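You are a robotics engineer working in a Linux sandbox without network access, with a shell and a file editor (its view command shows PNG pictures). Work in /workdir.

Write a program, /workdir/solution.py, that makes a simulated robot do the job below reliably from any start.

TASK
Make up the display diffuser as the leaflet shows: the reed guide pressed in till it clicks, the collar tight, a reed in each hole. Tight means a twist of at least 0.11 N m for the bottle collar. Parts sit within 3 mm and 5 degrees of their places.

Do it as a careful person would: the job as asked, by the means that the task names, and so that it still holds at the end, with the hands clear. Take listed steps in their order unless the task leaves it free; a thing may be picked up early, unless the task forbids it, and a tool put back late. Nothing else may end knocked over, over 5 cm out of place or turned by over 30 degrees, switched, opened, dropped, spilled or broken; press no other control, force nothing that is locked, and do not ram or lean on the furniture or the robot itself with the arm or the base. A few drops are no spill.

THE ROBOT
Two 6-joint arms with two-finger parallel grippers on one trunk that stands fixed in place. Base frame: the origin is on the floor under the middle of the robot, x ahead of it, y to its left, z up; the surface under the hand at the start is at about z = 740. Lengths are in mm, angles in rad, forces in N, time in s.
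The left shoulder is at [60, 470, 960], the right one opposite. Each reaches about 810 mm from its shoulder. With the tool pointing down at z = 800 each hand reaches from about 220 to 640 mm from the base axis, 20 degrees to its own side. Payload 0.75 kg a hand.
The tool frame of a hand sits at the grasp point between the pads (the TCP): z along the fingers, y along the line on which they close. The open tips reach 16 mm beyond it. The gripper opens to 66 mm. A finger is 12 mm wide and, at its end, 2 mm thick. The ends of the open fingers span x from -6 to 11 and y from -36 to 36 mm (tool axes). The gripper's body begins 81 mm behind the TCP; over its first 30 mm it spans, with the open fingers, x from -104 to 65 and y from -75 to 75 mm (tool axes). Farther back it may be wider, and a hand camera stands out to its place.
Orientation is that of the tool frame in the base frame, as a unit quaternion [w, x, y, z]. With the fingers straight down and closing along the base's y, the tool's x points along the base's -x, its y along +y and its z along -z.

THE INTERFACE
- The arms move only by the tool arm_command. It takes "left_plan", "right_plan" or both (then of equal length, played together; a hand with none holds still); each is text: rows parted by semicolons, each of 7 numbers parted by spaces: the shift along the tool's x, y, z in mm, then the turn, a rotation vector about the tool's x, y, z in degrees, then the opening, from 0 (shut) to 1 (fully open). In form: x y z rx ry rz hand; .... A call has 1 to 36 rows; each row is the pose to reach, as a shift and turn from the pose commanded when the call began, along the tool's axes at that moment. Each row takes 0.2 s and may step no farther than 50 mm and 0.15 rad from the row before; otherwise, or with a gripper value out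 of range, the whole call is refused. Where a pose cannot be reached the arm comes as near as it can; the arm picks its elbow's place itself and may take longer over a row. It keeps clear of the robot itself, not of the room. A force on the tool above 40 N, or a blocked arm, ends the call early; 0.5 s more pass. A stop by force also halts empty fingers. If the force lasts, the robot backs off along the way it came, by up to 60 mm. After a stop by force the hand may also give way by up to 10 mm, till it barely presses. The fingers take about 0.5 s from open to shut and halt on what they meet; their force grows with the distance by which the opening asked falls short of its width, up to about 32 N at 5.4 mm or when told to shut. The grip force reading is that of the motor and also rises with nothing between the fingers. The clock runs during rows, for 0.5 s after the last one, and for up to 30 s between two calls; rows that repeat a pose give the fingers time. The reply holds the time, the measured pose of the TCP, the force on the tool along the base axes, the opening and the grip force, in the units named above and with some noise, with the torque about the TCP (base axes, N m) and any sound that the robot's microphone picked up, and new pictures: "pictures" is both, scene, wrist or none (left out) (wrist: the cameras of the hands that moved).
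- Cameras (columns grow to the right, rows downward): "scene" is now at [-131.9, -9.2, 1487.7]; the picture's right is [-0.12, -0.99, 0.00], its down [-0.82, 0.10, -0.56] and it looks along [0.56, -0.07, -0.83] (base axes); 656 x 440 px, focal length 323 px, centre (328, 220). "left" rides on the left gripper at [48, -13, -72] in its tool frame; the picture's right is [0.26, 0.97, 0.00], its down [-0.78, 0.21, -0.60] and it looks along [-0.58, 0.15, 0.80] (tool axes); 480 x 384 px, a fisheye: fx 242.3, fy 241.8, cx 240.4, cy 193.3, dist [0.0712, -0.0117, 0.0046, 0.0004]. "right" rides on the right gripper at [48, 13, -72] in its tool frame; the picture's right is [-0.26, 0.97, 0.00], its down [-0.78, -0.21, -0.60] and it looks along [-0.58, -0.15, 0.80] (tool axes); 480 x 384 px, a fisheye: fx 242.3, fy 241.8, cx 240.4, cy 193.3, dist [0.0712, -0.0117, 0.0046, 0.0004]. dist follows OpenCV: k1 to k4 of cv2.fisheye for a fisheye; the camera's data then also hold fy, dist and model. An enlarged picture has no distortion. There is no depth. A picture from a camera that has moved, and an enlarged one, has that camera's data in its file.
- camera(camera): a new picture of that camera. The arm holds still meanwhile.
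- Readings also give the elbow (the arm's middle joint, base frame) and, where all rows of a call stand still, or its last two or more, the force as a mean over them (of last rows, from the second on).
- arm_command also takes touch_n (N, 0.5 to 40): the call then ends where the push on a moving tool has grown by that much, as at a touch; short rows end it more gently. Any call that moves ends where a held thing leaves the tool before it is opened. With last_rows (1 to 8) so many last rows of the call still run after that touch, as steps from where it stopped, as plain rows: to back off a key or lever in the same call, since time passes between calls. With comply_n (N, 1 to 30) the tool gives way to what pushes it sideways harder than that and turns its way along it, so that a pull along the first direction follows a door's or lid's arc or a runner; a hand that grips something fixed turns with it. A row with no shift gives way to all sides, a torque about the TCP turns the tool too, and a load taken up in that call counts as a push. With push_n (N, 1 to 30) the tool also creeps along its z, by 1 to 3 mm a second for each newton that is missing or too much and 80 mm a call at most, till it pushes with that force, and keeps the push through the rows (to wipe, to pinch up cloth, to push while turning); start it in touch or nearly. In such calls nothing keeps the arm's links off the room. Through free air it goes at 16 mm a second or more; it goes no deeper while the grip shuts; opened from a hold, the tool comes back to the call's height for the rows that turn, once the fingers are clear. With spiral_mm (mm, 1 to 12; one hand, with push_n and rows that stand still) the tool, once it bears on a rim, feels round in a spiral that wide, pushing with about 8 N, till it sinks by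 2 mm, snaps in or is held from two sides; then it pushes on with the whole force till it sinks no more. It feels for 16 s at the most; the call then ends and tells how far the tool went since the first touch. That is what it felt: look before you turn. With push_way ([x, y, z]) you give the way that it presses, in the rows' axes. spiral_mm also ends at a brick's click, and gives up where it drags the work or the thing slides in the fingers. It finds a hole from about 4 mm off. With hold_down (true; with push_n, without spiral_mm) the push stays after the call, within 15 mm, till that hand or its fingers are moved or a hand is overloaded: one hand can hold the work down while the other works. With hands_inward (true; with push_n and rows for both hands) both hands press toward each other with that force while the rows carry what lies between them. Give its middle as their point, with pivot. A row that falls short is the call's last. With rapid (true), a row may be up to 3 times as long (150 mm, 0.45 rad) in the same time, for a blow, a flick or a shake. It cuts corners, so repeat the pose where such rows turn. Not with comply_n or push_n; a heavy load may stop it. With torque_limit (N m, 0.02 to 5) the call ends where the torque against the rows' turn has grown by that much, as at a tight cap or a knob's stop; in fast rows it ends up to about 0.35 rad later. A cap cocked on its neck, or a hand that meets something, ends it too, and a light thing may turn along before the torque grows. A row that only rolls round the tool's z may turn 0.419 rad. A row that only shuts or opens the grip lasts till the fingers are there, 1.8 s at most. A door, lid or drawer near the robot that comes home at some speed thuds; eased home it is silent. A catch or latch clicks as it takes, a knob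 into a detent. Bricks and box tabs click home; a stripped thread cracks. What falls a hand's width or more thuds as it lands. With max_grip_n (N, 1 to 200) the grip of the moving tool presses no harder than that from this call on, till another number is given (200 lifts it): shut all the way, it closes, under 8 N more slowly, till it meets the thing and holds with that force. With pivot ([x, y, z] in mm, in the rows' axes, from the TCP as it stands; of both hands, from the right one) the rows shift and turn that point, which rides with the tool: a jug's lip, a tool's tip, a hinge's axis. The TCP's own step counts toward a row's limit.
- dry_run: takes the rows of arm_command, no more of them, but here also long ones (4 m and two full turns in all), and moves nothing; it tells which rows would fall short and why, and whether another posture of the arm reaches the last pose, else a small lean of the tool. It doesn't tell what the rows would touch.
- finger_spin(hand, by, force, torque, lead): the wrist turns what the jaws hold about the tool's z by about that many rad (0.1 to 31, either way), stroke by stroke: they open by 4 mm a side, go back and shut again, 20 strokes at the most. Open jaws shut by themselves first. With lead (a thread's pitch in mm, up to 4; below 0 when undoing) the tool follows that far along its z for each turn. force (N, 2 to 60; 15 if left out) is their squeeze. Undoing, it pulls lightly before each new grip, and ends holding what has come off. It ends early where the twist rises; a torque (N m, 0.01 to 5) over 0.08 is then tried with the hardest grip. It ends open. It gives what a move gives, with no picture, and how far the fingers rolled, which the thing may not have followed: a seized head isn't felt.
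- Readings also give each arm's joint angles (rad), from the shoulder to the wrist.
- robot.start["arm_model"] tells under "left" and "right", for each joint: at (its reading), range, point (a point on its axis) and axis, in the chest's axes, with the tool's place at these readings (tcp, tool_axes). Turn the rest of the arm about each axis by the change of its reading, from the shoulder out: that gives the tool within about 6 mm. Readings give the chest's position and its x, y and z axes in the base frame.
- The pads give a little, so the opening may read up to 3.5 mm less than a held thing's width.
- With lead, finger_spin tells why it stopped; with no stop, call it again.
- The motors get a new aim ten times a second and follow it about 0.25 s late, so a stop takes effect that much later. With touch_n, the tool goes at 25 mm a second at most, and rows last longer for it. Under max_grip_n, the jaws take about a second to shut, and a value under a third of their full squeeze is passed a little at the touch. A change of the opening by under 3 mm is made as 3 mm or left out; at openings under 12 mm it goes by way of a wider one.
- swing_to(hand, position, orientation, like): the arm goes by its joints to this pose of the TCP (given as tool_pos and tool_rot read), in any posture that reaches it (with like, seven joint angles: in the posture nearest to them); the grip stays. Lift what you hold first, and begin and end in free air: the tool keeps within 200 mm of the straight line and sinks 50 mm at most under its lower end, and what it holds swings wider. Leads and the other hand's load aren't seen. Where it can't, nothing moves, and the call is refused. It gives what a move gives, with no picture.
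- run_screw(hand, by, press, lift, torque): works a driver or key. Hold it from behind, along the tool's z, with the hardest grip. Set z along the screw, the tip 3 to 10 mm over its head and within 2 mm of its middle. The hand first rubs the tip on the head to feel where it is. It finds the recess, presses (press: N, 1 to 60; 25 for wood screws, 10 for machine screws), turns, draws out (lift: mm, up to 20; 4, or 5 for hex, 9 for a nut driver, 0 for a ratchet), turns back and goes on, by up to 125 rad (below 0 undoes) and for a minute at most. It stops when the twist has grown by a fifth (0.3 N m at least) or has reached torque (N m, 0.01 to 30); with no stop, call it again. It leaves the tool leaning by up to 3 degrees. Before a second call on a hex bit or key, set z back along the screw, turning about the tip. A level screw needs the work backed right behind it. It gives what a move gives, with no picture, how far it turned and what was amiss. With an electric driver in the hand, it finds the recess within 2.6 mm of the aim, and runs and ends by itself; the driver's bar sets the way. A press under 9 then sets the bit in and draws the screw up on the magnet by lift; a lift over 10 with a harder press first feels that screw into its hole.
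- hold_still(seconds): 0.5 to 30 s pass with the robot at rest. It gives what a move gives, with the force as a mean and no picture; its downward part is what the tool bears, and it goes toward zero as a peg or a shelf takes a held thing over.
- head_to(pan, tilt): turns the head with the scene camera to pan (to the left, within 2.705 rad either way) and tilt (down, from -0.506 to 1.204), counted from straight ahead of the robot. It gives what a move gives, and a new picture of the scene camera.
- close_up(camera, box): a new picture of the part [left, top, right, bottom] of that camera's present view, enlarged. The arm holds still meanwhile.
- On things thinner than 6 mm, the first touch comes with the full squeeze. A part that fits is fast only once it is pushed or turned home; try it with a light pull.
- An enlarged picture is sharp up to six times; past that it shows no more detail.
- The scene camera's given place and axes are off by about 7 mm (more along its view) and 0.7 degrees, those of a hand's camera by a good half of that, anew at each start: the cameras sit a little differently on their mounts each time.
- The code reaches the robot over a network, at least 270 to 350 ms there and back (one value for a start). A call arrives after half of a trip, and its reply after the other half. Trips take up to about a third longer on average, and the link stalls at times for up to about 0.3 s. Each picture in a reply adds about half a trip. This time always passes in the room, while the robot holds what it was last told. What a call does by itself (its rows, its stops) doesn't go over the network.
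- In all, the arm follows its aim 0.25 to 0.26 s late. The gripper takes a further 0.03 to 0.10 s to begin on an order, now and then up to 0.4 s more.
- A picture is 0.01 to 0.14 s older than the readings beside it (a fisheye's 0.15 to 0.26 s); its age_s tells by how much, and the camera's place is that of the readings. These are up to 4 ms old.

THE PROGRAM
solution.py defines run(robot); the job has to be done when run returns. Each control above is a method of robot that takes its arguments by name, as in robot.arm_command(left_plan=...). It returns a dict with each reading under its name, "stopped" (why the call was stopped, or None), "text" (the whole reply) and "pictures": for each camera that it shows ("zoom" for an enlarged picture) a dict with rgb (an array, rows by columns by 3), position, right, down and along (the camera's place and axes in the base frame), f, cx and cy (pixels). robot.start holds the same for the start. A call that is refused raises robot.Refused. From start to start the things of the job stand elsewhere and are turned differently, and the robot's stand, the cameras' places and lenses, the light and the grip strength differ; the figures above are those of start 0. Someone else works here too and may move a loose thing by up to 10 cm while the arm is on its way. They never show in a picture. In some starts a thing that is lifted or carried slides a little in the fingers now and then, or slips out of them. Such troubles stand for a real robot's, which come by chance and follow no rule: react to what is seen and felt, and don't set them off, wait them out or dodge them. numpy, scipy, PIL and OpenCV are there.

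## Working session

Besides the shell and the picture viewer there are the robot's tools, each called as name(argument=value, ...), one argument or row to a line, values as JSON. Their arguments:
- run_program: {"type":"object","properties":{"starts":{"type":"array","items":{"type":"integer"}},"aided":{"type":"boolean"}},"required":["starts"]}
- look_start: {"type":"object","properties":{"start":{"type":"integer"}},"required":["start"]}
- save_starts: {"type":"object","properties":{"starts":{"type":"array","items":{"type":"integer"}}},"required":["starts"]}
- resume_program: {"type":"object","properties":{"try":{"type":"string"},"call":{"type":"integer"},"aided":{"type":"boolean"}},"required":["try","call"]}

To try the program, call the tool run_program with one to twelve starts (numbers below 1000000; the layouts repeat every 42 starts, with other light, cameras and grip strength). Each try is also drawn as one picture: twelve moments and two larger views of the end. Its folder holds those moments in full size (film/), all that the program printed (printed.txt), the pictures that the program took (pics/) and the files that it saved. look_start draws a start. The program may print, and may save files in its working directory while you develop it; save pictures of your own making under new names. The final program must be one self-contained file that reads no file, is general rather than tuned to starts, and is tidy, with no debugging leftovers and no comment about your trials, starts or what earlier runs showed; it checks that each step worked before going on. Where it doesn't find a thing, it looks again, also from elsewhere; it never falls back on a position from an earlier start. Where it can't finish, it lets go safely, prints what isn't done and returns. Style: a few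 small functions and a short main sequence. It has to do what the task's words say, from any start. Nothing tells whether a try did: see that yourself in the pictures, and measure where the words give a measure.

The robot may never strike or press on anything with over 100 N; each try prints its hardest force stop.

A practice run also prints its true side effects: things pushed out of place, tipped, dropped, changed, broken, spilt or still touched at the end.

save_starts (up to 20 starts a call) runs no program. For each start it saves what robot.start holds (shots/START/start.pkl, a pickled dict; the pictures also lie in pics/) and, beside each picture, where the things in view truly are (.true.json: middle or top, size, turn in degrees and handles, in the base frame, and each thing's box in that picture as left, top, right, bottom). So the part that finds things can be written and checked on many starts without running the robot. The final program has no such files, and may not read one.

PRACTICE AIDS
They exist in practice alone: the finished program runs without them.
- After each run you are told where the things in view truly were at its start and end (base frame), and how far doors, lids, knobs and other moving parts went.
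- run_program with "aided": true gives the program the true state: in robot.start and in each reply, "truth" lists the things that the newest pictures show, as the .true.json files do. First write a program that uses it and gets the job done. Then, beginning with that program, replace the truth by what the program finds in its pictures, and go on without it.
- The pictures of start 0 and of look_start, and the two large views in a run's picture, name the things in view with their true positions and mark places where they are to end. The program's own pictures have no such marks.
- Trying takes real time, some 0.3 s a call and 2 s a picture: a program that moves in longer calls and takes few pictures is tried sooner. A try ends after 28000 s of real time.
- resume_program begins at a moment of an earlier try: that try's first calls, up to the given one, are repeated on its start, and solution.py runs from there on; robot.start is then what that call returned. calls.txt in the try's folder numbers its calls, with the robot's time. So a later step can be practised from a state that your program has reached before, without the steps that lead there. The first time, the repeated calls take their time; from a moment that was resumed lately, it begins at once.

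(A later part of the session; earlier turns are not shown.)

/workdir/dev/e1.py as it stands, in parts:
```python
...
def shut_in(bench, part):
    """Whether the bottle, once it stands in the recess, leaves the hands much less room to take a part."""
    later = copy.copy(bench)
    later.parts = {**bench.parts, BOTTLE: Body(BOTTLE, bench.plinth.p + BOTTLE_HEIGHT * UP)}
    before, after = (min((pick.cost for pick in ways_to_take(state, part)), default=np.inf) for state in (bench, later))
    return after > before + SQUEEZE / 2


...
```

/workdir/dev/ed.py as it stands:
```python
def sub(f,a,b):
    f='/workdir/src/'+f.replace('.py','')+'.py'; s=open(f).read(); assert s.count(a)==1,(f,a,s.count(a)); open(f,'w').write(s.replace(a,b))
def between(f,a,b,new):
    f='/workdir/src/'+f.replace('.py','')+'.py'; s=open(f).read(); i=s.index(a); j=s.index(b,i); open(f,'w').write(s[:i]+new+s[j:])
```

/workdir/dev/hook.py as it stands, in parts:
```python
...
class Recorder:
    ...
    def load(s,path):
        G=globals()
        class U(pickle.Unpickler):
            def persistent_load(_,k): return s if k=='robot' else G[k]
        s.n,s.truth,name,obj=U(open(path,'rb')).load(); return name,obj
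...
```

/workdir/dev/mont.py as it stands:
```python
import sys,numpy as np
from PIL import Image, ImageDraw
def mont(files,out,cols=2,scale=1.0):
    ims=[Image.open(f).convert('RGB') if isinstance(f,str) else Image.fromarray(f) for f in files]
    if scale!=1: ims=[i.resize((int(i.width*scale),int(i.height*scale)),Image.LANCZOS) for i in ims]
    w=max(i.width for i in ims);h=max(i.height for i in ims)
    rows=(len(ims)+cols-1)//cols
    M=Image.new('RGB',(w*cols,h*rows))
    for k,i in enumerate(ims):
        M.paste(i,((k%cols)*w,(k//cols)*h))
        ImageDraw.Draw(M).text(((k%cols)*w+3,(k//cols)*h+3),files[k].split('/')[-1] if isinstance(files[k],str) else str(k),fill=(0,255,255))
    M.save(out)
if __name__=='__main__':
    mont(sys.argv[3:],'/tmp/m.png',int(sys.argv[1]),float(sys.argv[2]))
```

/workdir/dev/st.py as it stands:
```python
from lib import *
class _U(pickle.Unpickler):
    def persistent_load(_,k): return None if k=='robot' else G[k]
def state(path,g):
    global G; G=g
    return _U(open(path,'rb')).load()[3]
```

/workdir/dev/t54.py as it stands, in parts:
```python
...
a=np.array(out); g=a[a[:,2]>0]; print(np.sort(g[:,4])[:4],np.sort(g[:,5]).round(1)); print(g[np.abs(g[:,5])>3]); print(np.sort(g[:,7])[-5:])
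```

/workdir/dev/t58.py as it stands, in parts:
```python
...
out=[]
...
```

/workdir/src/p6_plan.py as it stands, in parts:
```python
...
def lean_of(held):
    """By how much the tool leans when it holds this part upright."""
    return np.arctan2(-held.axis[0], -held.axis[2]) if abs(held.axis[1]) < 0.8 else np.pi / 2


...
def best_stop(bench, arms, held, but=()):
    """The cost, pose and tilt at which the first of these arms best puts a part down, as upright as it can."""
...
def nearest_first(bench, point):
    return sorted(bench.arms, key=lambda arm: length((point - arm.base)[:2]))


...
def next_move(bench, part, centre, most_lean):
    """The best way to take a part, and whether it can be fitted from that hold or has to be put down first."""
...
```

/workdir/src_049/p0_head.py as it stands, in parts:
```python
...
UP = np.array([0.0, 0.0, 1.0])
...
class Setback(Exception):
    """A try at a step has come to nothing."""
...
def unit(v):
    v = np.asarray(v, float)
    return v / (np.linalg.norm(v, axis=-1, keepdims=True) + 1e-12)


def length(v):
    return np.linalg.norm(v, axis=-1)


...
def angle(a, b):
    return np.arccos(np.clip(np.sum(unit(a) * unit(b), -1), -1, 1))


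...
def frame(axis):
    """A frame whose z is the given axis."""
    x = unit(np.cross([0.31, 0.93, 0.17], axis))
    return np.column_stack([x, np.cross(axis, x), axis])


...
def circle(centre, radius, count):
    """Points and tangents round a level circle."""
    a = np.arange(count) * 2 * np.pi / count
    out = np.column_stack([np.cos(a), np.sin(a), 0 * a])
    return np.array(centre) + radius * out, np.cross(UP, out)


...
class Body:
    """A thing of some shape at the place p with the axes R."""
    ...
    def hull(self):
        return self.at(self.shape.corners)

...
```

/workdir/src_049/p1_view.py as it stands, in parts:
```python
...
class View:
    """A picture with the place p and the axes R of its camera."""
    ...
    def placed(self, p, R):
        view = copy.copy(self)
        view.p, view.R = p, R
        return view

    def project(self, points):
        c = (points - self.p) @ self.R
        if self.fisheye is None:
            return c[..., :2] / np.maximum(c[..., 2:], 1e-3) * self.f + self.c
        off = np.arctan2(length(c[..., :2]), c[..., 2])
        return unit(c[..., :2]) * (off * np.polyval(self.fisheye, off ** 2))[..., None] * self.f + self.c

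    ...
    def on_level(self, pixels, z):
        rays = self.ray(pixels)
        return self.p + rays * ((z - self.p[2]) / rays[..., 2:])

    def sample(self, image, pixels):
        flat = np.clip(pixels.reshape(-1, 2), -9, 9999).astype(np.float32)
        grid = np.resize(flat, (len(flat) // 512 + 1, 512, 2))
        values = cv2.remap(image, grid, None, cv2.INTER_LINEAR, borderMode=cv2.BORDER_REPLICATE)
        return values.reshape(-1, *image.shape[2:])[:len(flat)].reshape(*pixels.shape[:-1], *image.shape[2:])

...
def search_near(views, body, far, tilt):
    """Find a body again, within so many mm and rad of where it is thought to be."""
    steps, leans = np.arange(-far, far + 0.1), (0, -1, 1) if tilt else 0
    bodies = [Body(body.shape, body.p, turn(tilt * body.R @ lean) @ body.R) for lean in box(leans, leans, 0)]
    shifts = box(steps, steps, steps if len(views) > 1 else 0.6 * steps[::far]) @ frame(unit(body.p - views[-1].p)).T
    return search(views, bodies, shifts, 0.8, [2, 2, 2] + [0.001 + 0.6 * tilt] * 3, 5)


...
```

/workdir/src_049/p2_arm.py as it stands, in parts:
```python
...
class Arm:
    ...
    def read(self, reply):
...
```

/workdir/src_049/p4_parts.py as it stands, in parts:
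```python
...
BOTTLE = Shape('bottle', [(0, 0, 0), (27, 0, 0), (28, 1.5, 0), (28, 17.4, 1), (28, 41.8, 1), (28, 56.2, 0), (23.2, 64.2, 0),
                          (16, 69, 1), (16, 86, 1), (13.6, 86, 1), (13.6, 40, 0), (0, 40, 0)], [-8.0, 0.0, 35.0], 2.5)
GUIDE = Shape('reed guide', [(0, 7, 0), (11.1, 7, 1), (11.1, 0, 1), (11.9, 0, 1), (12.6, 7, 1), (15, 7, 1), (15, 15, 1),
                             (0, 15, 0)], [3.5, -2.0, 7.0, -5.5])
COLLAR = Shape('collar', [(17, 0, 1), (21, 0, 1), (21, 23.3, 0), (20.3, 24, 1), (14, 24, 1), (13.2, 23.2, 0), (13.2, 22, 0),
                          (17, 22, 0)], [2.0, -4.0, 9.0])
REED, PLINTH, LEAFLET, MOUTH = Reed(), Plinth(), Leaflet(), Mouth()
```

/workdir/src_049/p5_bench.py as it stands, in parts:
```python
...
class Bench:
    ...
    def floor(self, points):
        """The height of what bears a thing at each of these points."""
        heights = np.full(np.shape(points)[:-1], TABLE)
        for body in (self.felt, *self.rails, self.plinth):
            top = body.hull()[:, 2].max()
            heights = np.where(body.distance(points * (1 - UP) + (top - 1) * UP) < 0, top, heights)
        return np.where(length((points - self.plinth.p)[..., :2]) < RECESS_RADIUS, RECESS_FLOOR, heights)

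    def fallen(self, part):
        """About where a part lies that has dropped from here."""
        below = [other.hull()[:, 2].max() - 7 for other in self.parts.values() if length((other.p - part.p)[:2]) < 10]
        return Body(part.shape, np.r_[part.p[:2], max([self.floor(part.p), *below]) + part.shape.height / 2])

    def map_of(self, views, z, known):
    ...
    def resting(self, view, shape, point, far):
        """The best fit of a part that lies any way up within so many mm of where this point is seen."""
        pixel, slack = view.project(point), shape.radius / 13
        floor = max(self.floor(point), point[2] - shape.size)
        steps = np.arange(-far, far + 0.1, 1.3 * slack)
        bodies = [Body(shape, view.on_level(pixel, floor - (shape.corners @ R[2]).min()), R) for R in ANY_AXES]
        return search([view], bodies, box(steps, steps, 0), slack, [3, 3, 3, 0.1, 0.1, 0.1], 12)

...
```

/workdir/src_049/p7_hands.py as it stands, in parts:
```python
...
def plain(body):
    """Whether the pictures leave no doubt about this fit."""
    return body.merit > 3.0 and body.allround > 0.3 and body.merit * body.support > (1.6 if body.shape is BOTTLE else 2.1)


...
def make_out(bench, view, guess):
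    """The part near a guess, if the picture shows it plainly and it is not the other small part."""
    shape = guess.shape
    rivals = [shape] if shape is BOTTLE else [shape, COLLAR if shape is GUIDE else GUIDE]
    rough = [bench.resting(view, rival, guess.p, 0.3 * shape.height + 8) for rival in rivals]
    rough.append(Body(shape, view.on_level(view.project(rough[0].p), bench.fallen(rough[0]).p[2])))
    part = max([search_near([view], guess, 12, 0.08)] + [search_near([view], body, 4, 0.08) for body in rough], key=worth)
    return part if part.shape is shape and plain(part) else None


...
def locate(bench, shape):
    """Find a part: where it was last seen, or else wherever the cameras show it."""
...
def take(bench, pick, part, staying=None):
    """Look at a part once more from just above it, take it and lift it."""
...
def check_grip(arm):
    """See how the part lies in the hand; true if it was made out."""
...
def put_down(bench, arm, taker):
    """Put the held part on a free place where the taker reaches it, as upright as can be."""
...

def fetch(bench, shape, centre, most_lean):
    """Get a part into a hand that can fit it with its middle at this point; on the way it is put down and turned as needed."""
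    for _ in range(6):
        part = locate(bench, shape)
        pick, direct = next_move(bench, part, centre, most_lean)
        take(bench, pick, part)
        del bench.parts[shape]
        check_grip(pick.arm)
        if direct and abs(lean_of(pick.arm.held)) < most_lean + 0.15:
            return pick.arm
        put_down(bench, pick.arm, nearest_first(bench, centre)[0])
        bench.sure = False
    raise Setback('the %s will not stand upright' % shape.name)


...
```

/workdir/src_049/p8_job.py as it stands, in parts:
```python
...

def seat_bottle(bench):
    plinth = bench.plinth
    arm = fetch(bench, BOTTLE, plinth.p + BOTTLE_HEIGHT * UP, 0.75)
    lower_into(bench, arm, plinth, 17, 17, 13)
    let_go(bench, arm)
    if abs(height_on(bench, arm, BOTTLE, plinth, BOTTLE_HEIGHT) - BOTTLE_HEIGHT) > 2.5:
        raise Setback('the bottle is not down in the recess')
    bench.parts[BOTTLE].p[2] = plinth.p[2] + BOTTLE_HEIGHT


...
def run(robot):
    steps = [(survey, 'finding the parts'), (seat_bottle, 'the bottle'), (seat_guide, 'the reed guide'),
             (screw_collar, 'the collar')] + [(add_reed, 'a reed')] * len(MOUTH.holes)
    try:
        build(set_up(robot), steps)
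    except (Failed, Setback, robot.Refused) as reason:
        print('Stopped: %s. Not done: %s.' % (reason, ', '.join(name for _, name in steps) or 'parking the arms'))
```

```bash
cd /workdir/dev; cat > t84.py <<'EOF'
from lib import *
import st, lib
SH={s.name:s for s in (BOTTLE,GUIDE,COLLAR)}
cases=pickle.load(open('inspects.pkl','rb')); part=int(sys.argv[1]); out=[]
for c in cases[part::2]:
    try: bench=st.state(c['state'],vars(lib))
    except Exception as e: continue
    n,p,R,hid=c['view']; v=View(dict(c['pic'],rgb=cv2.imdecode(c['pic']['rgb'],1))).placed(p,R); v.hidden=np.unpackbits(hid)[:v.hidden.size].reshape(v.hidden.shape)
    shape=SH[c['name']]; guess=Body(shape,c['p0'],c['R0']); bench.parts[shape]=guess
    # undo the first trial tilt of search_near (bodies[0] is untilted)
    rivals=[shape, COLLAR if shape is GUIDE else GUIDE]
    rough=[bench.resting(v,r,guess.p,0.3*shape.height+8) for r in rivals]
    rough.append(Body(shape,v.on_level(v.project(rough[0].p),bench.fallen(rough[0]).p[2])))
    rough.append(Body(rivals[1],v.on_level(v.project(rough[1].p),bench.fallen(rough[1]).p[2])))
    first=[search_near([v],guess,12,0.08)]+[search_near([v],b,4,0.08) for b in rough]
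    second=[search_near([v],b,4,0.08) for b in first]
    def pack(b): return dict(name=b.shape.name,p=b.p,R=b.R,merit=b.merit,support=b.support,allround=b.allround,count=b.count,sunk=float(np.max(bench.floor(b.hull())-b.hull()[:,2])))
    out.append(dict(run=c['run'],n=c['n'],name=c['name'],truth=c['truth'],shift=c['shift'],eye=p,first=list(map(pack,first)),second=list(map(pack,second))))
pickle.dump(out,open('inspects_%d.pkl'%part,'wb'))
EOF
(OMP_NUM_THREADS=1 python3 t84.py 0 & OMP_NUM_THREADS=1 python3 t84.py 1; wait) 2>&1 | tail -5; ls -la inspects_*
```

```text
-rw-r--r-- 1 agent agent 484212 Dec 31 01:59 inspects_0.pkl
-rw-r--r-- 1 agent agent 484255 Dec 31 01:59 inspects_1.pkl
```

```bash
cd /workdir/dev; cat > t85.py <<'EOF'
from lib import *
from collections import Counter
from types import SimpleNamespace as NS
D=pickle.load(open('inspects_0.pkl','rb'))+pickle.load(open('inspects_1.pkl','rb'))
def judge(c,b):
    t=c['truth'][c['name']]; tp=np.array(t['centre'])+c['shift'] if t else np.zeros(3)
    there=min(length((x['p']-tp)[:2]) for x in c['first'])<14
    if b is None: return 'missed' if there else 'rejected'
    if length((b['p']-tp)[:2])>8: return 'WRONG'
    tilt=np.degrees(angle(b['R'][:,2],UP))
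    return 'ok' if abs(tilt-t['tilt'])<10 and abs(b['p'][2]-tp[2])<7 else 'POSE'
def w(b): return b['merit']+3*b['support']
def pl(b): return b['merit']>3 and b['allround']>.3 and b['merit']*b['support']>2.1
def choose(c,L,w=w):
    b=max(L,key=w); return b if b['name']==c['name'] and pl(b) else None
V={'old':lambda c:choose(c,c['first'][:4]),'5':lambda c:choose(c,c['first']),'twice4':lambda c:choose(c,c['second'][:4]),'twice5':lambda c:choose(c,c['second']),
 'both5':lambda c:choose(c,c['second']+c['first']),'sunk':lambda c:choose(c,c['first'],lambda b:w(b)-0.3*max(b['sunk']-4,0))}
for k,f in V.items():
    J=[judge(c,f(c)) for c in D]; print(k,Counter(J))
    for c,j in zip(D,J):
        if j in('WRONG','POSE','missed') and k in sys.argv[1:]:
            t=c['truth'][c['name']]; print('  ',j,c['run'],c['n'],c['name'],t['centre'],t['tilt'],' | '.join('%s t%.0f m%.1f s%.2f k%.0f'%(b['name'][0],np.degrees(angle(b['R'][:,2],UP)),b['merit'],b['support'],b['sunk']) for b in c['first']))
EOF
python3 t85.py old 5
```

```text
old Counter({'ok': 237, 'rejected': 68, 'missed': 4, 'WRONG': 3, 'POSE': 2})
   missed 030_start2 401 collar [417.0, 176.0, 761.0] 180 c t4 m-1.4 s0.08 k-4 | c t136 m0.2 s0.22 k7 | r t106 m0.6 s0.28 k6 | c t5 m-0.2 s0.18 k2 | r t6 m0.4 s0.36 k2
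   missed 030_start2 452 collar [457.0, 226.0, 769.0] 90 c t93 m3.0 s0.61 k5 | c t88 m2.8 s0.62 k3 | r t90 m1.9 s0.34 k1 | c t4 m-0.1 s0.20 k-32 | r t6 m0.6 s0.33 k-29
   POSE 030_start6 124 reed guide [346.0, 123.0, 756.0] 0 r t40 m3.6 s0.43 k1 | r t33 m3.6 s0.78 k3 | c t15 m1.7 s0.24 k0 | r t4 m2.0 s0.43 k-14 | c t4 m0.3 s0.14 k-13
   WRONG 038_start92 311 reed guide [490.0, -308.0, 747.0] 0 r t0 m4.3 s0.97 k-0 | r t0 m4.3 s0.97 k-0 | c t18 m1.0 s0.15 k1 | r t0 m4.3 s0.99 k-1 | c t2 m0.3 s0.23 k-12
   missed 047_start178 137 reed guide [218.0, -172.0, 754.0] 71 r t109 m3.5 s0.58 k9 | r t71 m2.5 s0.50 k0 | c t68 m1.9 s0.38 k10 | r t9 m-0.7 s0.12 k6 | c t2 m-0.7 s0.14 k12
   WRONG 049_start29 119 reed guide [470.0, -154.0, 756.0] 0 r t42 m3.4 s0.49 k7 | r t20 m3.9 s0.68 k10 | c t22 m4.8 s0.40 k8 | r t9 m4.0 s0.69 k9 | c t3 m5.1 s0.48 k-3
   WRONG 038_start92 271 reed guide [486.0, -309.0, 754.0] 90 r t90 m5.2 s0.85 k-0 | r t90 m5.3 s0.84 k-0 | c t103 m0.2 s0.19 k1 | r t13 m0.1 s0.20 k-21 | c t1 m-1.2 s0.06 k-21
   missed 039_start130 662 collar [491.0, 228.0, 834.0] 0 c t93 m0.1 s0.15 k-2 | c t102 m0.6 s0.33 k-1 | r t91 m0.9 s0.28 k0 | c t2 m-0.5 s0.13 k-5 | r t4 m0.2 s0.20 k1
   POSE 039_start141 119 reed guide [240.0, 25.0, 756.0] 0 r t24 m4.1 s0.69 k-2 | r t22 m4.0 s0.86 k-2 | c t15 m1.4 s0.25 k-5 | r t12 m2.0 s0.47 k-13 | c t4 m0.7 s0.19 k-14
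5 Counter({'ok': 237, 'rejected': 69, 'missed': 4, 'POSE': 2, 'WRONG': 2})
   missed 030_start2 401 collar [417.0, 176.0, 761.0] 180 c t4 m-1.4 s0.08 k-4 | c t136 m0.2 s0.22 k7 | r t106 m0.6 s0.28 k6 | c t5 m-0.2 s0.18 k2 | r t6 m0.4 s0.36 k2
   missed 030_start2 452 collar [457.0, 226.0, 769.0] 90 c t93 m3.0 s0.61 k5 | c t88 m2.8 s0.62 k3 | r t90 m1.9 s0.34 k1 | c t4 m-0.1 s0.20 k-32 | r t6 m0.6 s0.33 k-29
   POSE 030_start6 124 reed guide [346.0, 123.0, 756.0] 0 r t40 m3.6 s0.43 k1 | r t33 m3.6 s0.78 k3 | c t15 m1.7 s0.24 k0 | r t4 m2.0 s0.43 k-14 | c t4 m0.3 s0.14 k-13
   WRONG 038_start92 311 reed guide [490.0, -308.0, 747.0] 0 r t0 m4.3 s0.97 k-0 | r t0 m4.3 s0.97 k-0 | c t18 m1.0 s0.15 k1 | r t0 m4.3 s0.99 k-1 | c t2 m0.3 s0.23 k-12
   missed 047_start178 137 reed guide [218.0, -172.0, 754.0] 71 r t109 m3.5 s0.58 k9 | r t71 m2.5 s0.50 k0 | c t68 m1.9 s0.38 k10 | r t9 m-0.7 s0.12 k6 | c t2 m-0.7 s0.14 k12
   WRONG 038_start92 271 reed guide [486.0, -309.0, 754.0] 90 r t90 m5.2 s0.85 k-0 | r t90 m5.3 s0.84 k-0 | c t103 m0.2 s0.19 k1 | r t13 m0.1 s0.20 k-21 | c t1 m-1.2 s0.06 k-21
   missed 039_start130 662 collar [491.0, 228.0, 834.0] 0 c t93 m0.1 s0.15 k-2 | c t102 m0.6 s0.33 k-1 | r t91 m0.9 s0.28 k0 | c t2 m-0.5 s0.13 k-5 | r t4 m0.2 s0.20 k1
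   POSE 039_start141 119 reed guide [240.0, 25.0, 756.0] 0 r t24 m4.1 s0.69 k-2 | r t22 m4.0 s0.86 k-2 | c t15 m1.4 s0.25 k-5 | r t12 m2.0 s0.47 k-13 | c t4 m0.7 s0.19 k-14
twice4 Counter({'ok': 235, 'rejected': 67, 'missed': 5, 'WRONG': 4, 'POSE': 3})
twice5 Counter({'ok': 235, 'rejected': 68, 'missed': 5, 'POSE': 3, 'WRONG': 3})
both5 Counter({'ok': 235, 'rejected': 68, 'missed': 5, 'POSE': 3, 'WRONG': 3})
sunk Counter({'ok': 237, 'rejected': 69, 'missed': 4, 'POSE': 2, 'WRONG': 2})
```

```bash
cd /workdir/dev; cat > e2.py <<'EOF'
from ed import sub
sub('p5_bench','''        below = [other.hull()[:, 2].max() - 7 for other in self.parts.values() if length((other.p - part.p)[:2]) < 10]
        return Body(part.shape, np.r_[part.p[:2], max([self.floor(part.p), *below]) + part.shape.height / 2])
''','''        bottle, floor = self.parts.get(BOTTLE), self.floor(part.p)
        if bottle and part.shape is not BOTTLE and length((bottle.p - part.p)[:2]) < 10:
            floor = bottle.hull()[:, 2].max() - 7
        return Body(part.shape, np.r_[part.p[:2], floor + part.shape.height / 2])
''')
sub('p7_hands','''    rough.append(Body(shape, view.on_level(view.project(rough[0].p), bench.fallen(rough[0]).p[2])))
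''','''    rough += [Body(body.shape, view.on_level(view.project(body.p), bench.fallen(body).p[2])) for body in rough]
''')
EOF
python3 e2.py; sed -i 's/    second=\[search_near.*/    second=first/' t84.py; (OMP_NUM_THREADS=1 python3 t84.py 0 & OMP_NUM_THREADS=1 python3 t84.py 1; wait) 2>&1 | tail -5; python3 t85.py 5
```

```text
old Counter({'ok': 239, 'rejected': 68, 'missed': 4, 'WRONG': 3})
5 Counter({'ok': 239, 'rejected': 68, 'missed': 4, 'WRONG': 3})
   missed 030_start2 401 collar [417.0, 176.0, 761.0] 180 c t4 m-1.4 s0.08 k-4 | c t136 m0.2 s0.22 k7 | r t106 m0.6 s0.28 k6 | c t5 m-0.2 s0.18 k2 | r t6 m0.4 s0.36 k2
   missed 030_start2 452 collar [457.0, 226.0, 769.0] 90 c t93 m3.0 s0.61 k5 | c t88 m2.8 s0.62 k3 | r t90 m1.9 s0.34 k1 | c t6 m0.1 s0.29 k2 | r t4 m0.6 s0.52 k2
   WRONG 038_start92 311 reed guide [490.0, -308.0, 747.0] 0 r t0 m4.3 s0.97 k-0 | r t0 m4.3 s0.97 k-0 | c t18 m1.0 s0.15 k1 | r t0 m4.3 s1.00 k-0 | c t1 m0.4 s0.24 k-2
   missed 047_start178 137 reed guide [218.0, -172.0, 754.0] 71 r t109 m3.5 s0.58 k9 | r t71 m2.5 s0.50 k0 | c t68 m1.9 s0.38 k10 | r t9 m-0.7 s0.12 k6 | c t2 m-0.7 s0.14 k12
   WRONG 049_start29 119 reed guide [470.0, -154.0, 756.0] 0 r t42 m3.4 s0.49 k7 | r t20 m3.9 s0.68 k10 | c t22 m4.8 s0.40 k8 | r t9 m4.0 s0.69 k9 | c t9 m4.5 s0.45 k7
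   WRONG 038_start92 271 reed guide [486.0, -309.0, 754.0] 90 r t90 m5.2 s0.85 k-0 | r t90 m5.3 s0.84 k-0 | c t103 m0.2 s0.19 k1 | r t5 m-0.1 s0.18 k4 | c t4 m-0.7 s0.10 k4
   missed 039_start130 662 collar [491.0, 228.0, 834.0] 0 c t93 m0.1 s0.15 k-2 | c t102 m0.6 s0.33 k-1 | r t91 m0.9 s0.28 k0 | c t2 m-0.5 s0.13 k-5 | r t4 m0.2 s0.20 k1
twice4 Counter({'ok': 239, 'rejected': 68, 'missed': 4, 'WRONG': 3})
twice5 Counter({'ok': 239, 'rejected': 68, 'missed': 4, 'WRONG': 3})
both5 Counter({'ok': 239, 'rejected': 68, 'missed': 4, 'WRONG': 3})
sunk Counter({'ok': 239, 'rejected': 69, 'missed': 4, 'WRONG': 2})
```

```bash
cd /workdir/runs/049_start29; python3 - <<'EOF'
import cv2,glob,numpy as np
fs=sorted(glob.glob('f0119_*.jpg'))+sorted(glob.glob('f0275_*.jpg'))[1:2]
cv2.imwrite('/tmp/a.png',np.hstack([cv2.resize(cv2.imread(f),(300,300)) for f in fs]))
EOF
```

```text
(no output)
```

View /tmp/a.png

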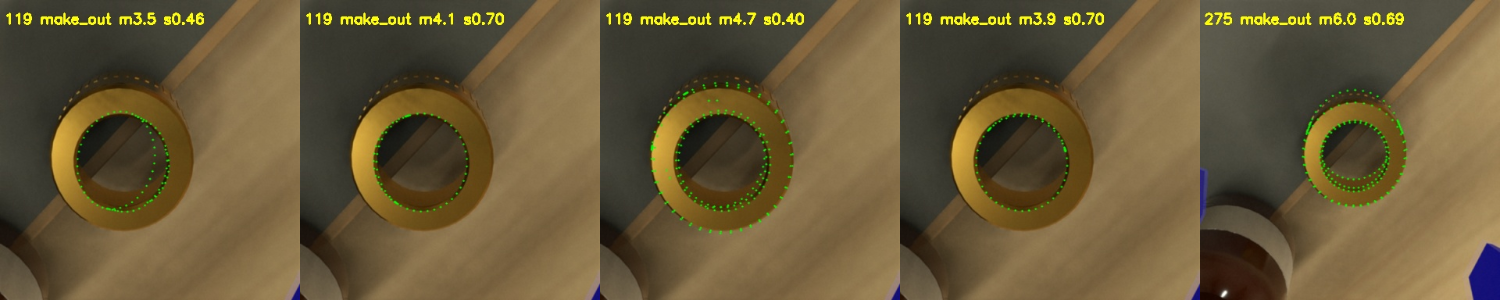

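```bash
cd /workdir/dev; python3 - <<'EOF'
s=open('t85.py').read()
s=s.replace("for k,f in V.items():","""def rule(c,L):
    b=choose(c,L)
    return b if b and all(o['merit']<b['merit'] for o in L if o['name']!=b['name']) else None
V={'merit4':lambda c:rule(c,c['first'][:4]),'merit5':lambda c:rule(c,c['first'])}
g=[(round(b['merit']-max(o['merit'] for o in c['first'][:4] if o['name']!=b['name']),1),b['name'][0]) for c in D for b in [choose(c,c['first'][:4])] if b]; print(sorted(g)[:20])
for k,f in V.items():""")
open('t85.py','w').write(s)
EOF
python3 t85.py
```

```text
[(np.float64(-0.8), 'r'), (np.float64(-0.2), 'r'), (np.float64(0.0), 'r'), (np.float64(0.1), 'r'), (np.float64(0.1), 'r'), (np.float64(0.5), 'r'), (np.float64(0.5), 'r'), (np.float64(0.5), 'r'), (np.float64(0.8), 'c'), (np.float64(1.0), 'c'), (np.float64(1.1), 'c'), (np.float64(1.1), 'c'), (np.float64(1.2), 'c'), (np.float64(1.3), 'c'), (np.float64(1.3), 'r'), (np.float64(1.4), 'c'), (np.float64(1.4), 'c'), (np.float64(1.4), 'r'), (np.float64(1.4), 'r'), (np.float64(1.5), 'r')]
merit4 Counter({'ok': 238, 'rejected': 69, 'missed': 5, 'WRONG': 2})
merit5 Counter({'ok': 238, 'rejected': 69, 'missed': 5, 'WRONG': 2})
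```

```bash
cd /workdir/dev; cat > t86.py <<'EOF'
from lib import *
D=pickle.load(open('inspects_0.pkl','rb'))+pickle.load(open('inspects_1.pkl','rb'))
C={(c['run'],c['n']):c for c in pickle.load(open('inspects.pkl','rb'))}
def w(b): return b['merit']+3*b['support']
rows=[]
for d in D:
    G=[b for b in d['first'] if b['name']=='reed guide']; b=max(G,key=w)
    if b['merit']<2.5 or b['merit']*b['support']<1.6: continue
    c=C[d['run'],d['n']]; n,p,R,hid=c['view']; v=View(dict(c['pic'],rgb=cv2.imdecode(c['pic']['rgb'],1))).placed(p,R)
    F=frame(unit(b['p']-v.p)); ring=lambda r:b['p']+circle([0,0,0],r,40)[0]@F.T
    inner=np.median(v.sample(v.rgb.astype(np.float32),v.project(np.vstack([ring(3),ring(5)]))),0); outer=np.median(v.sample(v.rgb.astype(np.float32),v.project(ring(19))),0)
    t=d['truth']['reed guide']; real=t and length((b['p']-np.array(t['centre'])-d['shift'])[:2])<14
    rows.append((inner[2]/outer[2],real,d['run'],d['n'],d['name'],t and t['centre'],t and t['tilt'],inner,outer,'m%.1f s%.2f rival %.1f'%(b['merit'],b['support'],max(o['merit'] for o in d['first'] if o['name']=='collar'))))
rows.sort(key=lambda r:r[0]); print(len(rows),sum(bool(r[1]) for r in rows))
k=0
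for r in rows:
    k+=bool(r[1])
    if (r[1] and k<14) or (not r[1] and r[0]>0.8): print('%.2f'%r[0],*r[1:])
EOF
python3 t86.py
```

```text
254 133
0.31 True 030_start14 124 reed guide [595.0, -31.0, 754.0] 90 [57.69 40.61 22.59] [163.77 119.23  71.73] m5.6 s0.75 rival 0.5
0.33 True 047_start182 118 reed guide [595.0, -31.0, 754.0] 90 [44.44 35.45 21.8 ] [125.04 100.04  66.85] m5.5 s0.59 rival 1.7
0.35 True 038_start98 124 reed guide [595.0, -31.0, 754.0] 90 [63.23 49.22 30.11] [174.32 134.53  86.84] m5.9 s0.78 rival 1.6
0.70 True 049_start22 293 reed guide [590.0, -25.0, 748.0] 4 [87.08 72.79 51.26] [136.65 109.23  72.73] m3.9 s0.81 rival 0.9
0.71 True 049_start22 305 reed guide [590.0, -25.0, 748.0] 4 [86.19 71.53 51.55] [134.92 108.77  72.99] m3.8 s0.81 rival 0.8
0.71 True 049_start22 257 reed guide [590.0, -25.0, 748.0] 4 [79.59 66.5  48.13] [128.22 102.03  67.92] m3.8 s0.80 rival 0.9
0.71 True 049_start22 281 reed guide [590.0, -25.0, 748.0] 4 [82.51 69.34 50.34] [132.   106.25  70.54] m3.8 s0.80 rival 1.0
0.71 True 049_start22 269 reed guide [590.0, -25.0, 748.0] 4 [95.12 78.83 57.35] [149.19 119.69  80.31] m3.8 s0.82 rival 0.7
0.81 False 030_start1 132 collar [322.0, 303.0, 748.0] 5 [18.23 17.31 12.9 ] [85.67 60.77 16.  ] m3.1 s0.63 rival 5.3
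0.81 False 033_start53 352 collar [340.0, -31.0, 842.0] 0 [36.19 33.19 28.19] [134.98  98.43  34.92] m4.2 s0.75 rival 5.9
0.81 False 047_start170 128 collar [413.0, 182.0, 756.0] 0 [19.35 20.   18.7 ] [88.4  65.8  22.97] m3.4 s0.73 rival 5.5
0.81 False 049_start25 394 collar [440.0, 20.0, 842.0] 0 [23.37 20.47 16.37] [102.2   70.24  20.1 ] m3.5 s0.69 rival 5.5
0.82 False 038_start88 116 reed guide [372.0, 178.0, 748.0] 5 [24.25 21.25 16.83] [99.18 66.11 20.61] m3.7 s0.81 rival 5.8
0.82 False 047_start178 164 reed guide [218.0, -172.0, 754.0] 71 [86.78 69.24 42.68] [88.96 70.21 52.26] m3.5 s0.52 rival 1.8
0.82 False 047_start178 132 reed guide [218.0, -172.0, 754.0] 71 [75.02 60.29 38.25] [75.25 67.   46.77] m3.2 s0.52 rival 0.8
0.82 False 047_start175 366 collar [340.0, -80.0, 842.0] 0 [34.05 30.19 25.19] [125.73  87.65  30.65] m4.0 s0.78 rival 5.7
0.83 False 033_start43 131 collar [322.0, 303.0, 748.0] 5 [17.43 16.43 12.43] [79.88 54.88 15.  ] m3.9 s0.69 rival 5.7
0.84 False 030_start13 141 collar [540.0, -10.0, 747.0] 0 [34.31 33.63 29.  ] [131.22  98.56  34.56] m3.7 s0.80 rival 5.8
0.84 False 049_start25 137 collar [535.0, 4.0, 752.0] 29 [22.6  20.39 16.1 ] [100.84  68.75  19.19] m3.4 s0.66 rival 5.4
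0.85 False 039_start130 131 collar [372.0, 178.0, 748.0] 5 [24.42 23.46 19.46] [100.8   71.83  23.  ] m3.3 s0.62 rival 5.3
0.85 False 049_start30 134 collar [496.0, 59.0, 756.0] 0 [38.57 37.26 31.52] [144.66 106.28  37.16] m3.9 s0.63 rival 5.9
0.85 False 033_start53 317 collar [340.0, -31.0, 842.0] 0 [38.99 35.99 30.53] [144.15 104.15  35.86] m4.5 s0.83 rival 5.9
0.86 True 047_start182 414 reed guide [663.0, -72.0, 754.0] 90 [101.41  84.31  61.33] [131.86 104.54  71.69] m3.4 s0.73 rival 3.6
0.86 False 039_start127 131 collar [322.0, 303.0, 748.0] 5 [22.56 19.56 15.03] [91.98 62.08 17.4 ] m3.4 s0.80 rival 5.4
0.86 False 038_start94 119 reed guide [218.0, -172.0, 754.0] 71 [82.57 73.65 59.25] [109.21  91.23  68.53] m4.0 s0.70 rival 1.5
0.87 False 033_start52 121 reed guide [218.0, -172.0, 754.0] 71 [75.41 71.41 58.75] [99.29 89.57 67.88] m3.9 s0.59 rival 1.6
0.87 False 033_start51 134 collar [520.0, 36.0, 747.0] 180 [40.94 40.94 34.94] [146.41 110.45  40.24] m3.5 s0.69 rival 6.0
0.87 False 030_start11 134 collar [310.0, 86.0, 756.0] 0 [34.98 33.98 29.98] [131.19  97.63  34.53] m4.0 s0.82 rival 6.0
0.87 True 047_start182 426 reed guide [663.0, -72.0, 754.0] 90 [101.46  83.97  61.25] [129.05 102.03  70.36] m3.5 s0.69 rival 2.9
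0.87 True 047_start182 390 reed guide [663.0, -72.0, 754.0] 90 [98.02 80.83 59.14] [125.7  101.77  67.63] m3.4 s0.74 rival 1.8
0.87 True 047_start182 402 reed guide [663.0, -72.0, 754.0] 90 [104.53  87.05  63.54] [129.36 105.96  72.64] m3.5 s0.70 rival 3.4
0.88 False 039_start132 135 collar [346.0, 123.0, 756.0] 0 [27.95 24.95 20.25] [104.49  71.56  23.1 ] m3.1 s0.76 rival 5.3
0.88 True 047_start182 438 reed guide [663.0, -72.0, 754.0] 90 [109.52  91.09  67.17] [139.33 112.21  76.58] m3.5 s0.71 rival 3.4
0.88 False 033_start53 136 collar [310.0, 86.0, 756.0] 0 [40.28 37.28 32.03] [144.99 104.99  36.49] m4.2 s0.79 rival 6.0
0.88 False 030_start2 131 collar [413.0, 182.0, 756.0] 0 [26.93 25.99 21.87] [105.03  75.61  24.86] m3.6 s0.79 rival 5.8
0.88 False 030_start13 120 reed guide [540.0, -10.0, 747.0] 0 [25.49 24.6  20.04] [97.58 71.52 22.74] m3.6 s0.77 rival 5.7
0.88 False 033_start61 323 collar [391.0, -30.0, 842.0] 0 [37.72 25.92 14.05] [94.83 60.89 15.88] m3.3 s0.82 rival 5.8
0.89 False 049_start28 366 collar [340.0, -31.0, 842.0] 0 [38. 35. 30.] [133.6   96.1   33.64] m4.2 s0.78 rival 6.0
0.89 False 030_start6 135 collar [346.0, 123.0, 756.0] 0 [43.87 43.21 38.08] [150.95 115.95  42.62] m3.2 s0.77 rival 5.9
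0.90 False 030_start7 327 collar [341.0, -80.0, 842.0] 0 [43.57 40.57 35.81] [150.97 108.84  39.84] m4.0 s0.75 rival 5.9
0.90 False 033_start47 364 collar [390.0, -130.0, 842.0] 0 [34. 30. 25.] [124.7  83.7  27.7] m4.2 s0.66 rival 5.4
0.90 False 030_start2 494 collar [491.0, 19.0, 842.0] 0 [24.25 23.25 19.25] [97.48 69.3  21.31] m3.6 s0.70 rival 5.7
0.90 False 033_start61 132 collar [348.0, 130.0, 756.0] 0 [44.52 42.06 35.21] [148.03 108.44  38.94] m3.1 s0.76 rival 5.7
0.91 False 030_start8 433 collar [340.0, -30.0, 842.0] 0 [32.81 29.81 24.82] [123.53  85.97  27.39] m4.0 s0.74 rival 5.7
0.91 False 039_start130 116 reed guide [372.0, 178.0, 748.0] 5 [28.75 27.75 23.75] [106.57  79.45  26.18] m3.6 s0.63 rival 5.6
0.92 False 049_start23 143 collar [265.0, 125.0, 747.0] 0 [24.21 23.49 18.95] [97.35 67.95 20.62] m3.1 s0.63 rival 4.9
0.93 False 047_start181 145 collar [540.0, -10.0, 747.0] 0 [30.49 29.49 25.36] [110.69  78.94  27.23] m3.7 s0.75 rival 6.0
0.94 False 033_start44 133 collar [413.0, 182.0, 756.0] 0 [19.04 16.16 12.16] [75.8  50.35 13.  ] m3.7 s0.61 rival 5.3
0.94 False 047_start172 129 collar [372.0, 178.0, 748.0] 5 [23.57 22.57 18.57] [94.25 66.34 19.83] m3.7 s0.64 rival 5.5
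0.94 False 030_start16 127 collar [418.0, 252.0, 756.0] 0 [26.64 24.04 19.38] [100.37  69.1   20.68] m3.6 s0.85 rival 5.4
0.94 False 039_start137 137 collar [310.0, 86.0, 756.0] 0 [34.19 31.19 26.19] [123.31  87.12  27.94] m3.9 s0.82 rival 5.9
0.94 False 033_start60 351 collar [340.0, -79.0, 842.0] 0 [33.41 30.41 26.41] [113.64  80.48  28.02] m3.8 s0.51 rival 5.6
0.95 False 038_start91 306 collar [340.0, -79.0, 842.0] 0 [49.74 47.62 39.52] [165.78 123.47  41.6 ] m4.0 s0.78 rival 5.7
0.95 False 047_start181 123 reed guide [540.0, -10.0, 747.0] 0 [22.05 21.05 17.05] [83.69 59.69 17.9 ] m3.7 s0.77 rival 5.9
0.95 False 038_start88 131 collar [372.0, 178.0, 748.0] 5 [25.5  22.63 17.63] [104.3   68.5   18.48] m3.6 s0.59 rival 5.7
0.96 False 039_start144 329 collar [338.0, -81.0, 842.0] 0 [40.36 40.36 34.  ] [137.67 102.39  35.41] m3.9 s0.82 rival 5.6
0.96 False 030_start11 118 reed guide [310.0, 86.0, 756.0] 0 [27.64 25.77 24.27] [97.1  73.34 25.24] m3.7 s0.80 rival 5.7
0.96 False 047_start173 382 collar [390.0, -130.0, 842.0] 0 [42.41 39.62 31.65] [141.38  97.88  32.88] m3.0 s0.75 rival 5.3
0.96 False 033_start46 128 collar [372.0, 178.0, 748.0] 5 [28.8 25.8 20.8] [108.42  73.92  21.56] m3.2 s0.73 rival 5.2
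0.97 False 038_start93 133 collar [520.0, 36.0, 747.0] 180 [30.91 29.9  24.45] [109.02  79.33  25.29] m2.9 s0.78 rival 5.5
0.97 False 039_start126 130 collar [355.0, 200.0, 756.0] 0 [44.97 41.82 34.88] [142.48 100.52  36.  ] m3.9 s0.77 rival 5.8
0.98 False 030_start13 388 collar [438.0, -79.0, 842.0] 0 [60.69 51.31 33.66] [133.24  99.81  34.22] m4.1 s0.68 rival 5.8
0.99 False 049_start26 136 collar [539.0, 70.0, 748.0] 5 [22.94 20.27 16.27] [84.87 58.96 16.48] m3.5 s0.63 rival 5.2
1.01 False 039_start137 311 collar [340.0, -29.0, 842.0] 0 [35.86 32.86 27.7 ] [119.19  84.19  27.54] m3.9 s0.78 rival 5.9
1.01 False 049_start24 368 collar [441.0, -29.0, 842.0] 0 [63.73 48.91 33.  ] [135.59  94.2   32.61] m4.4 s0.71 rival 6.2
1.03 False 039_start135 133 collar [520.0, 36.0, 747.0] 180 [32.39 30.76 29.22] [105.62  79.75  28.43] m3.0 s0.75 rival 5.4
1.04 False 038_start100 128 collar [418.0, 252.0, 756.0] 0 [25.68 24.39 20.39] [95.28 67.52 19.67] m3.0 s0.64 rival 5.3
1.05 False 030_start0 127 collar [355.0, 200.0, 756.0] 0 [38.9 32.9 27.9] [124.33  81.66  26.58] m4.0 s0.69 rival 6.0
1.05 False 047_start176 501 collar [340.0, -31.0, 842.0] 0 [37.05 33.75 28.41] [116.19  80.37  26.98] m3.9 s0.69 rival 5.5
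1.07 False 047_start168 128 collar [355.0, 200.0, 756.0] 0 [38.58 35.77 31.58] [114.69  82.19  29.45] m2.9 s0.76 rival 5.2
1.08 False 039_start145 131 collar [348.0, 130.0, 756.0] 0 [47.53 45.   36.03] [144.44 101.5   33.44] m3.8 s0.72 rival 5.8
1.09 False 038_start97 236 collar [541.0, -10.0, 747.0] 0 [23.72 20.63 16.46] [90.99 60.06 15.06] m3.4 s0.66 rival 5.0
1.09 False 038_start92 463 collar [341.0, -30.0, 842.0] 0 [38.63 35.63 30.27] [117.45  82.97  27.69] m3.9 s0.80 rival 5.8
1.16 False 038_start92 137 collar [468.0, -45.0, 748.0] 180 [37.11 28.11 15.27] [65.5  46.15 13.11] m3.5 s0.58 rival 4.8
1.21 False 049_start29 119 reed guide [470.0, -154.0, 756.0] 0 [62.93 52.52 35.52] [116.14  86.9   29.4 ] m4.0 s0.69 rival 4.8
1.22 False 047_start187 129 collar [348.0, 130.0, 756.0] 0 [41.49 37.87 32.87] [117.86  79.92  26.95] m3.0 s0.73 rival 5.5
1.32 False 049_start31 133 collar [438.0, -11.0, 748.0] 5 [55.55 41.92 27.6 ] [101.28  69.84  20.84] m3.4 s0.73 rival 5.9
1.33 False 038_start98 136 collar [595.0, -31.0, 754.0] 90 [55.55 42.44 27.16] [108.72  72.72  20.41] m3.8 s0.77 rival 6.0
1.33 False 049_start29 275 collar [470.0, -154.0, 756.0] 0 [72.25 60.67 41.56] [123.45  92.08  31.22] m4.1 s0.82 rival 5.8
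1.34 False 049_start28 135 collar [241.0, 147.0, 756.0] 0 [42.88 39.88 34.14] [113.73  81.23  25.55] m2.8 s0.72 rival 5.9
1.37 False 038_start86 134 collar [413.0, 182.0, 756.0] 0 [35. 35. 29.] [96.52 68.79 21.19] m2.6 s0.67 rival 5.5
1.43 False 030_start14 136 collar [595.0, -31.0, 754.0] 90 [65.15 47.95 30.  ] [115.66  74.95  21.03] m3.9 s0.73 rival 6.4
1.44 False 047_start182 130 collar [595.0, -31.0, 754.0] 90 [47.94 37.67 25.6 ] [86.97 60.69 17.75] m3.3 s0.69 rival 6.1
1.60 False 049_start24 132 reed guide [322.0, 105.0, 748.0] 5 [51.83 40.44 27.96] [85.04 57.6  17.5 ] m3.8 s0.81 rival 5.5
1.74 False 049_start24 148 collar [322.0, 105.0, 748.0] 5 [62.93 49.41 33.94] [93.01 64.01 19.47] m3.7 s0.80 rival 5.5
1.78 False 039_start130 706 collar [491.0, 228.0, 836.0] 0 [103.39  97.21  85.53] [64.39 58.72 48.08] m3.0 s0.53 rival 4.3
2.03 False 049_start27 134 collar [263.0, 116.0, 756.0] 0 [41.44 31.61 19.15] [64.59 42.12  9.43] m4.0 s0.56 rival 6.1
2.20 False 030_start7 135 collar [243.0, -181.0, 756.0] 0 [34.95 25.95 15.45] [51.82 34.11  7.01] m3.6 s0.61 rival 5.6
2.37 False 033_start57 138 collar [240.0, 25.0, 756.0] 0 [36.88 28.42 18.01] [46.44 30.71  7.59] m2.9 s0.74 rival 5.5
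2.94 False 049_start21 135 collar [478.0, 97.0, 756.0] 0 [58.38 46.49 29.61] [73.   49.75 10.08] m3.5 s0.78 rival 5.6
2.98 False 038_start99 140 collar [240.0, 25.0, 756.0] 0 [30.28 22.25 13.07] [37.41 23.73  4.39] m3.3 s0.81 rival 5.5
3.35 False 038_start91 135 collar [243.0, -181.0, 756.0] 0 [53.83 43.68 27.  ] [54.54 37.38  8.05] m3.5 s0.71 rival 5.8
4.27 False 047_start175 133 collar [243.0, -181.0, 756.0] 0 [36.48 26.84 16.75] [36.86 22.48  3.92] m3.5 s0.68 rival 5.6
```

```bash
cd /workdir/dev; cat >> t86.py <<'EOF'
print('TRUE', sorted([(float(r[-1].split()[-1]),r[2],r[3],r[4],r[-1]) for r in rows if r[1]])[-8:])
print('FALSE', sorted([(float(r[-1].split()[-1]),r[2],r[3],r[4],r[-1]) for r in rows if not r[1]])[:12])
EOF
python3 t86.py | tail -2
```

```text
TRUE [(2.9, '049_start31', 121, 'reed guide', 'm4.4 s0.84 rival 2.9'), (3.1, '049_start26', 124, 'reed guide', 'm4.4 s0.92 rival 3.1'), (3.2, '038_start94', 128, 'reed guide', 'm3.7 s0.83 rival 3.2'), (3.4, '047_start182', 402, 'reed guide', 'm3.5 s0.70 rival 3.4'), (3.4, '047_start182', 438, 'reed guide', 'm3.5 s0.71 rival 3.4'), (3.5, '047_start182', 239, 'reed guide', 'm3.5 s0.71 rival 3.5'), (3.6, '047_start182', 414, 'reed guide', 'm3.4 s0.73 rival 3.6'), (5.0, '030_start16', 520, 'collar', 'm3.4 s0.74 rival 5.0')]
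FALSE [(0.8, '047_start178', 132, 'reed guide', 'm3.2 s0.52 rival 0.8'), (1.2, '030_start3', 120, 'reed guide', 'm2.9 s0.56 rival 1.2'), (1.3, '033_start52', 131, 'reed guide', 'm3.9 s0.53 rival 1.3'), (1.5, '038_start94', 119, 'reed guide', 'm4.0 s0.70 rival 1.5'), (1.5, '049_start21', 275, 'reed guide', 'm4.0 s0.55 rival 1.5'), (1.6, '030_start3', 124, 'reed guide', 'm3.8 s0.57 rival 1.6'), (1.6, '033_start52', 121, 'reed guide', 'm3.9 s0.59 rival 1.6'), (1.6, '047_start171', 124, 'reed guide', 'm4.0 s0.55 rival 1.6'), (1.7, '039_start129', 119, 'reed guide', 'm4.2 s0.57 rival 1.7'), (1.7, '047_start171', 120, 'reed guide', 'm4.2 s0.58 rival 1.7'), (1.8, '047_start178', 164, 'reed guide', 'm3.5 s0.52 rival 1.8'), (1.9, '047_start178', 137, 'reed guide', 'm3.5 s0.58 rival 1.9')]
```

```bash
cd /workdir/dev; cat > e3.py <<'EOF'
from ed import sub
sub('p7_hands','''    part = max([search_near([view], guess, 12, 0.08)] + [search_near([view], body, 4, 0.08) for body in rough], key=worth)
    return part if part.shape is shape and plain(part) else None
''','''    fits = [search_near([view], guess, 12, 0.08)] + [search_near([view], body, 4, 0.08) for body in rough]
    part = max([fit for fit in fits if fit.shape is COLLAR and fit.merit > 4.2] or fits, key=worth)
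    return part if part.shape is shape and plain(part) else None
''')
sub('p7_hands','''    """The part near a guess, if the picture shows it plainly and it is not the other small part."""
''','''    """The part near a guess, if the picture shows it plainly and it is not the other small part.

    The guide's outline also fits the collar's hole, so a good fit of the collar goes first.
    """
''')
sub('p7_hands','''def fetch(bench, shape, centre, most_lean):
    """Get a part into a hand that can fit it with its middle at this point; on the way it is put down and turned as needed."""
    for _ in range(6):
        part = locate(bench, shape)
        pick, direct = next_move(bench, part, centre, most_lean)
        take(bench, pick, part)
        del bench.parts[shape]
        check_grip(pick.arm)
        if direct and abs(lean_of(pick.arm.held)) < most_lean + 0.15:
            return pick.arm
        put_down(bench, pick.arm, nearest_first(bench, centre)[0])
        bench.sure = False
    raise Setback('the %s will not stand upright' % shape.name)
''','''def bring(bench, shape, centre, most_lean):
    """Take a part and give the arm, if that hold will do to fit it at this point; else put it down handier and give None."""
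    part = locate(bench, shape)
    pick, direct = next_move(bench, part, centre, most_lean)
    take(bench, pick, part)
    del bench.parts[shape]
    check_grip(pick.arm)
    if direct and abs(lean_of(pick.arm.held)) < most_lean + 0.15:
        return pick.arm
    put_down(bench, pick.arm, nearest_first(bench, centre)[0])
    bench.sure = False
    return None


def fetch(bench, shape, centre, most_lean):
    """Get a part into a hand that can fit it with its middle at this point; on the way it is put down and turned as needed."""
    for _ in range(6):
        arm = bring(bench, shape, centre, most_lean)
        if arm:
            return arm
    raise Setback('the %s will not stand upright' % shape.name)
''')
sub('p8_job','''def seat_bottle(bench):
''','''def make_room(bench):
    """Move the small parts out from behind the plinth, where the bottle would be in the way of the hands."""
    for shape in (GUIDE, COLLAR):
        if shut_in(bench, locate(bench, shape)):
            bring(bench, shape, bench.plinth.p, 0)
            locate(bench, shape)


def seat_bottle(bench):
''')
sub('p8_job','''    steps = [(survey, 'finding the parts'), (seat_bottle, 'the bottle'), (seat_guide, 'the reed guide'),
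             (screw_collar, 'the collar')] + [(add_reed, 'a reed')] * len(MOUTH.holes)
''','''    steps = [(survey, 'finding the parts'), (make_room, 'making room'), (seat_bottle, 'the bottle'),
             (seat_guide, 'the reed guide'), (screw_collar, 'the collar')] + [(add_reed, 'a reed')] * len(MOUTH.holes)
''')
EOF
python3 e3.py; cat > t87.py <<'EOF'
from lib import *
import st, lib
bench=st.state('/workdir/runs/049_start22/state_147.pkl',vars(lib))
for s in (GUIDE,COLLAR): print(shut_in(bench,bench.parts[s]))
t=time.time(); pick,direct=next_move(bench,bench.parts[GUIDE],bench.plinth.p,0); print(pick.cost,pick.arm.name,np.degrees(lean_of(pick.held)),direct,best_stop(bench,[pick.arm,pick.arm],pick.held,[bench.parts[GUIDE]]),time.time()-t)
EOF
python3 t87.py
```

```text
True
False
4.789333929034075 right -35.0 False (np.float64(1.3027075662803183), array([ 328.16, -143.11,  759.44]), array([[ 0.21, -0.97,  0.15],
       [-0.79, -0.26, -0.55],
       [ 0.57,  0.  , -0.82]])) 0.5368528366088867
```

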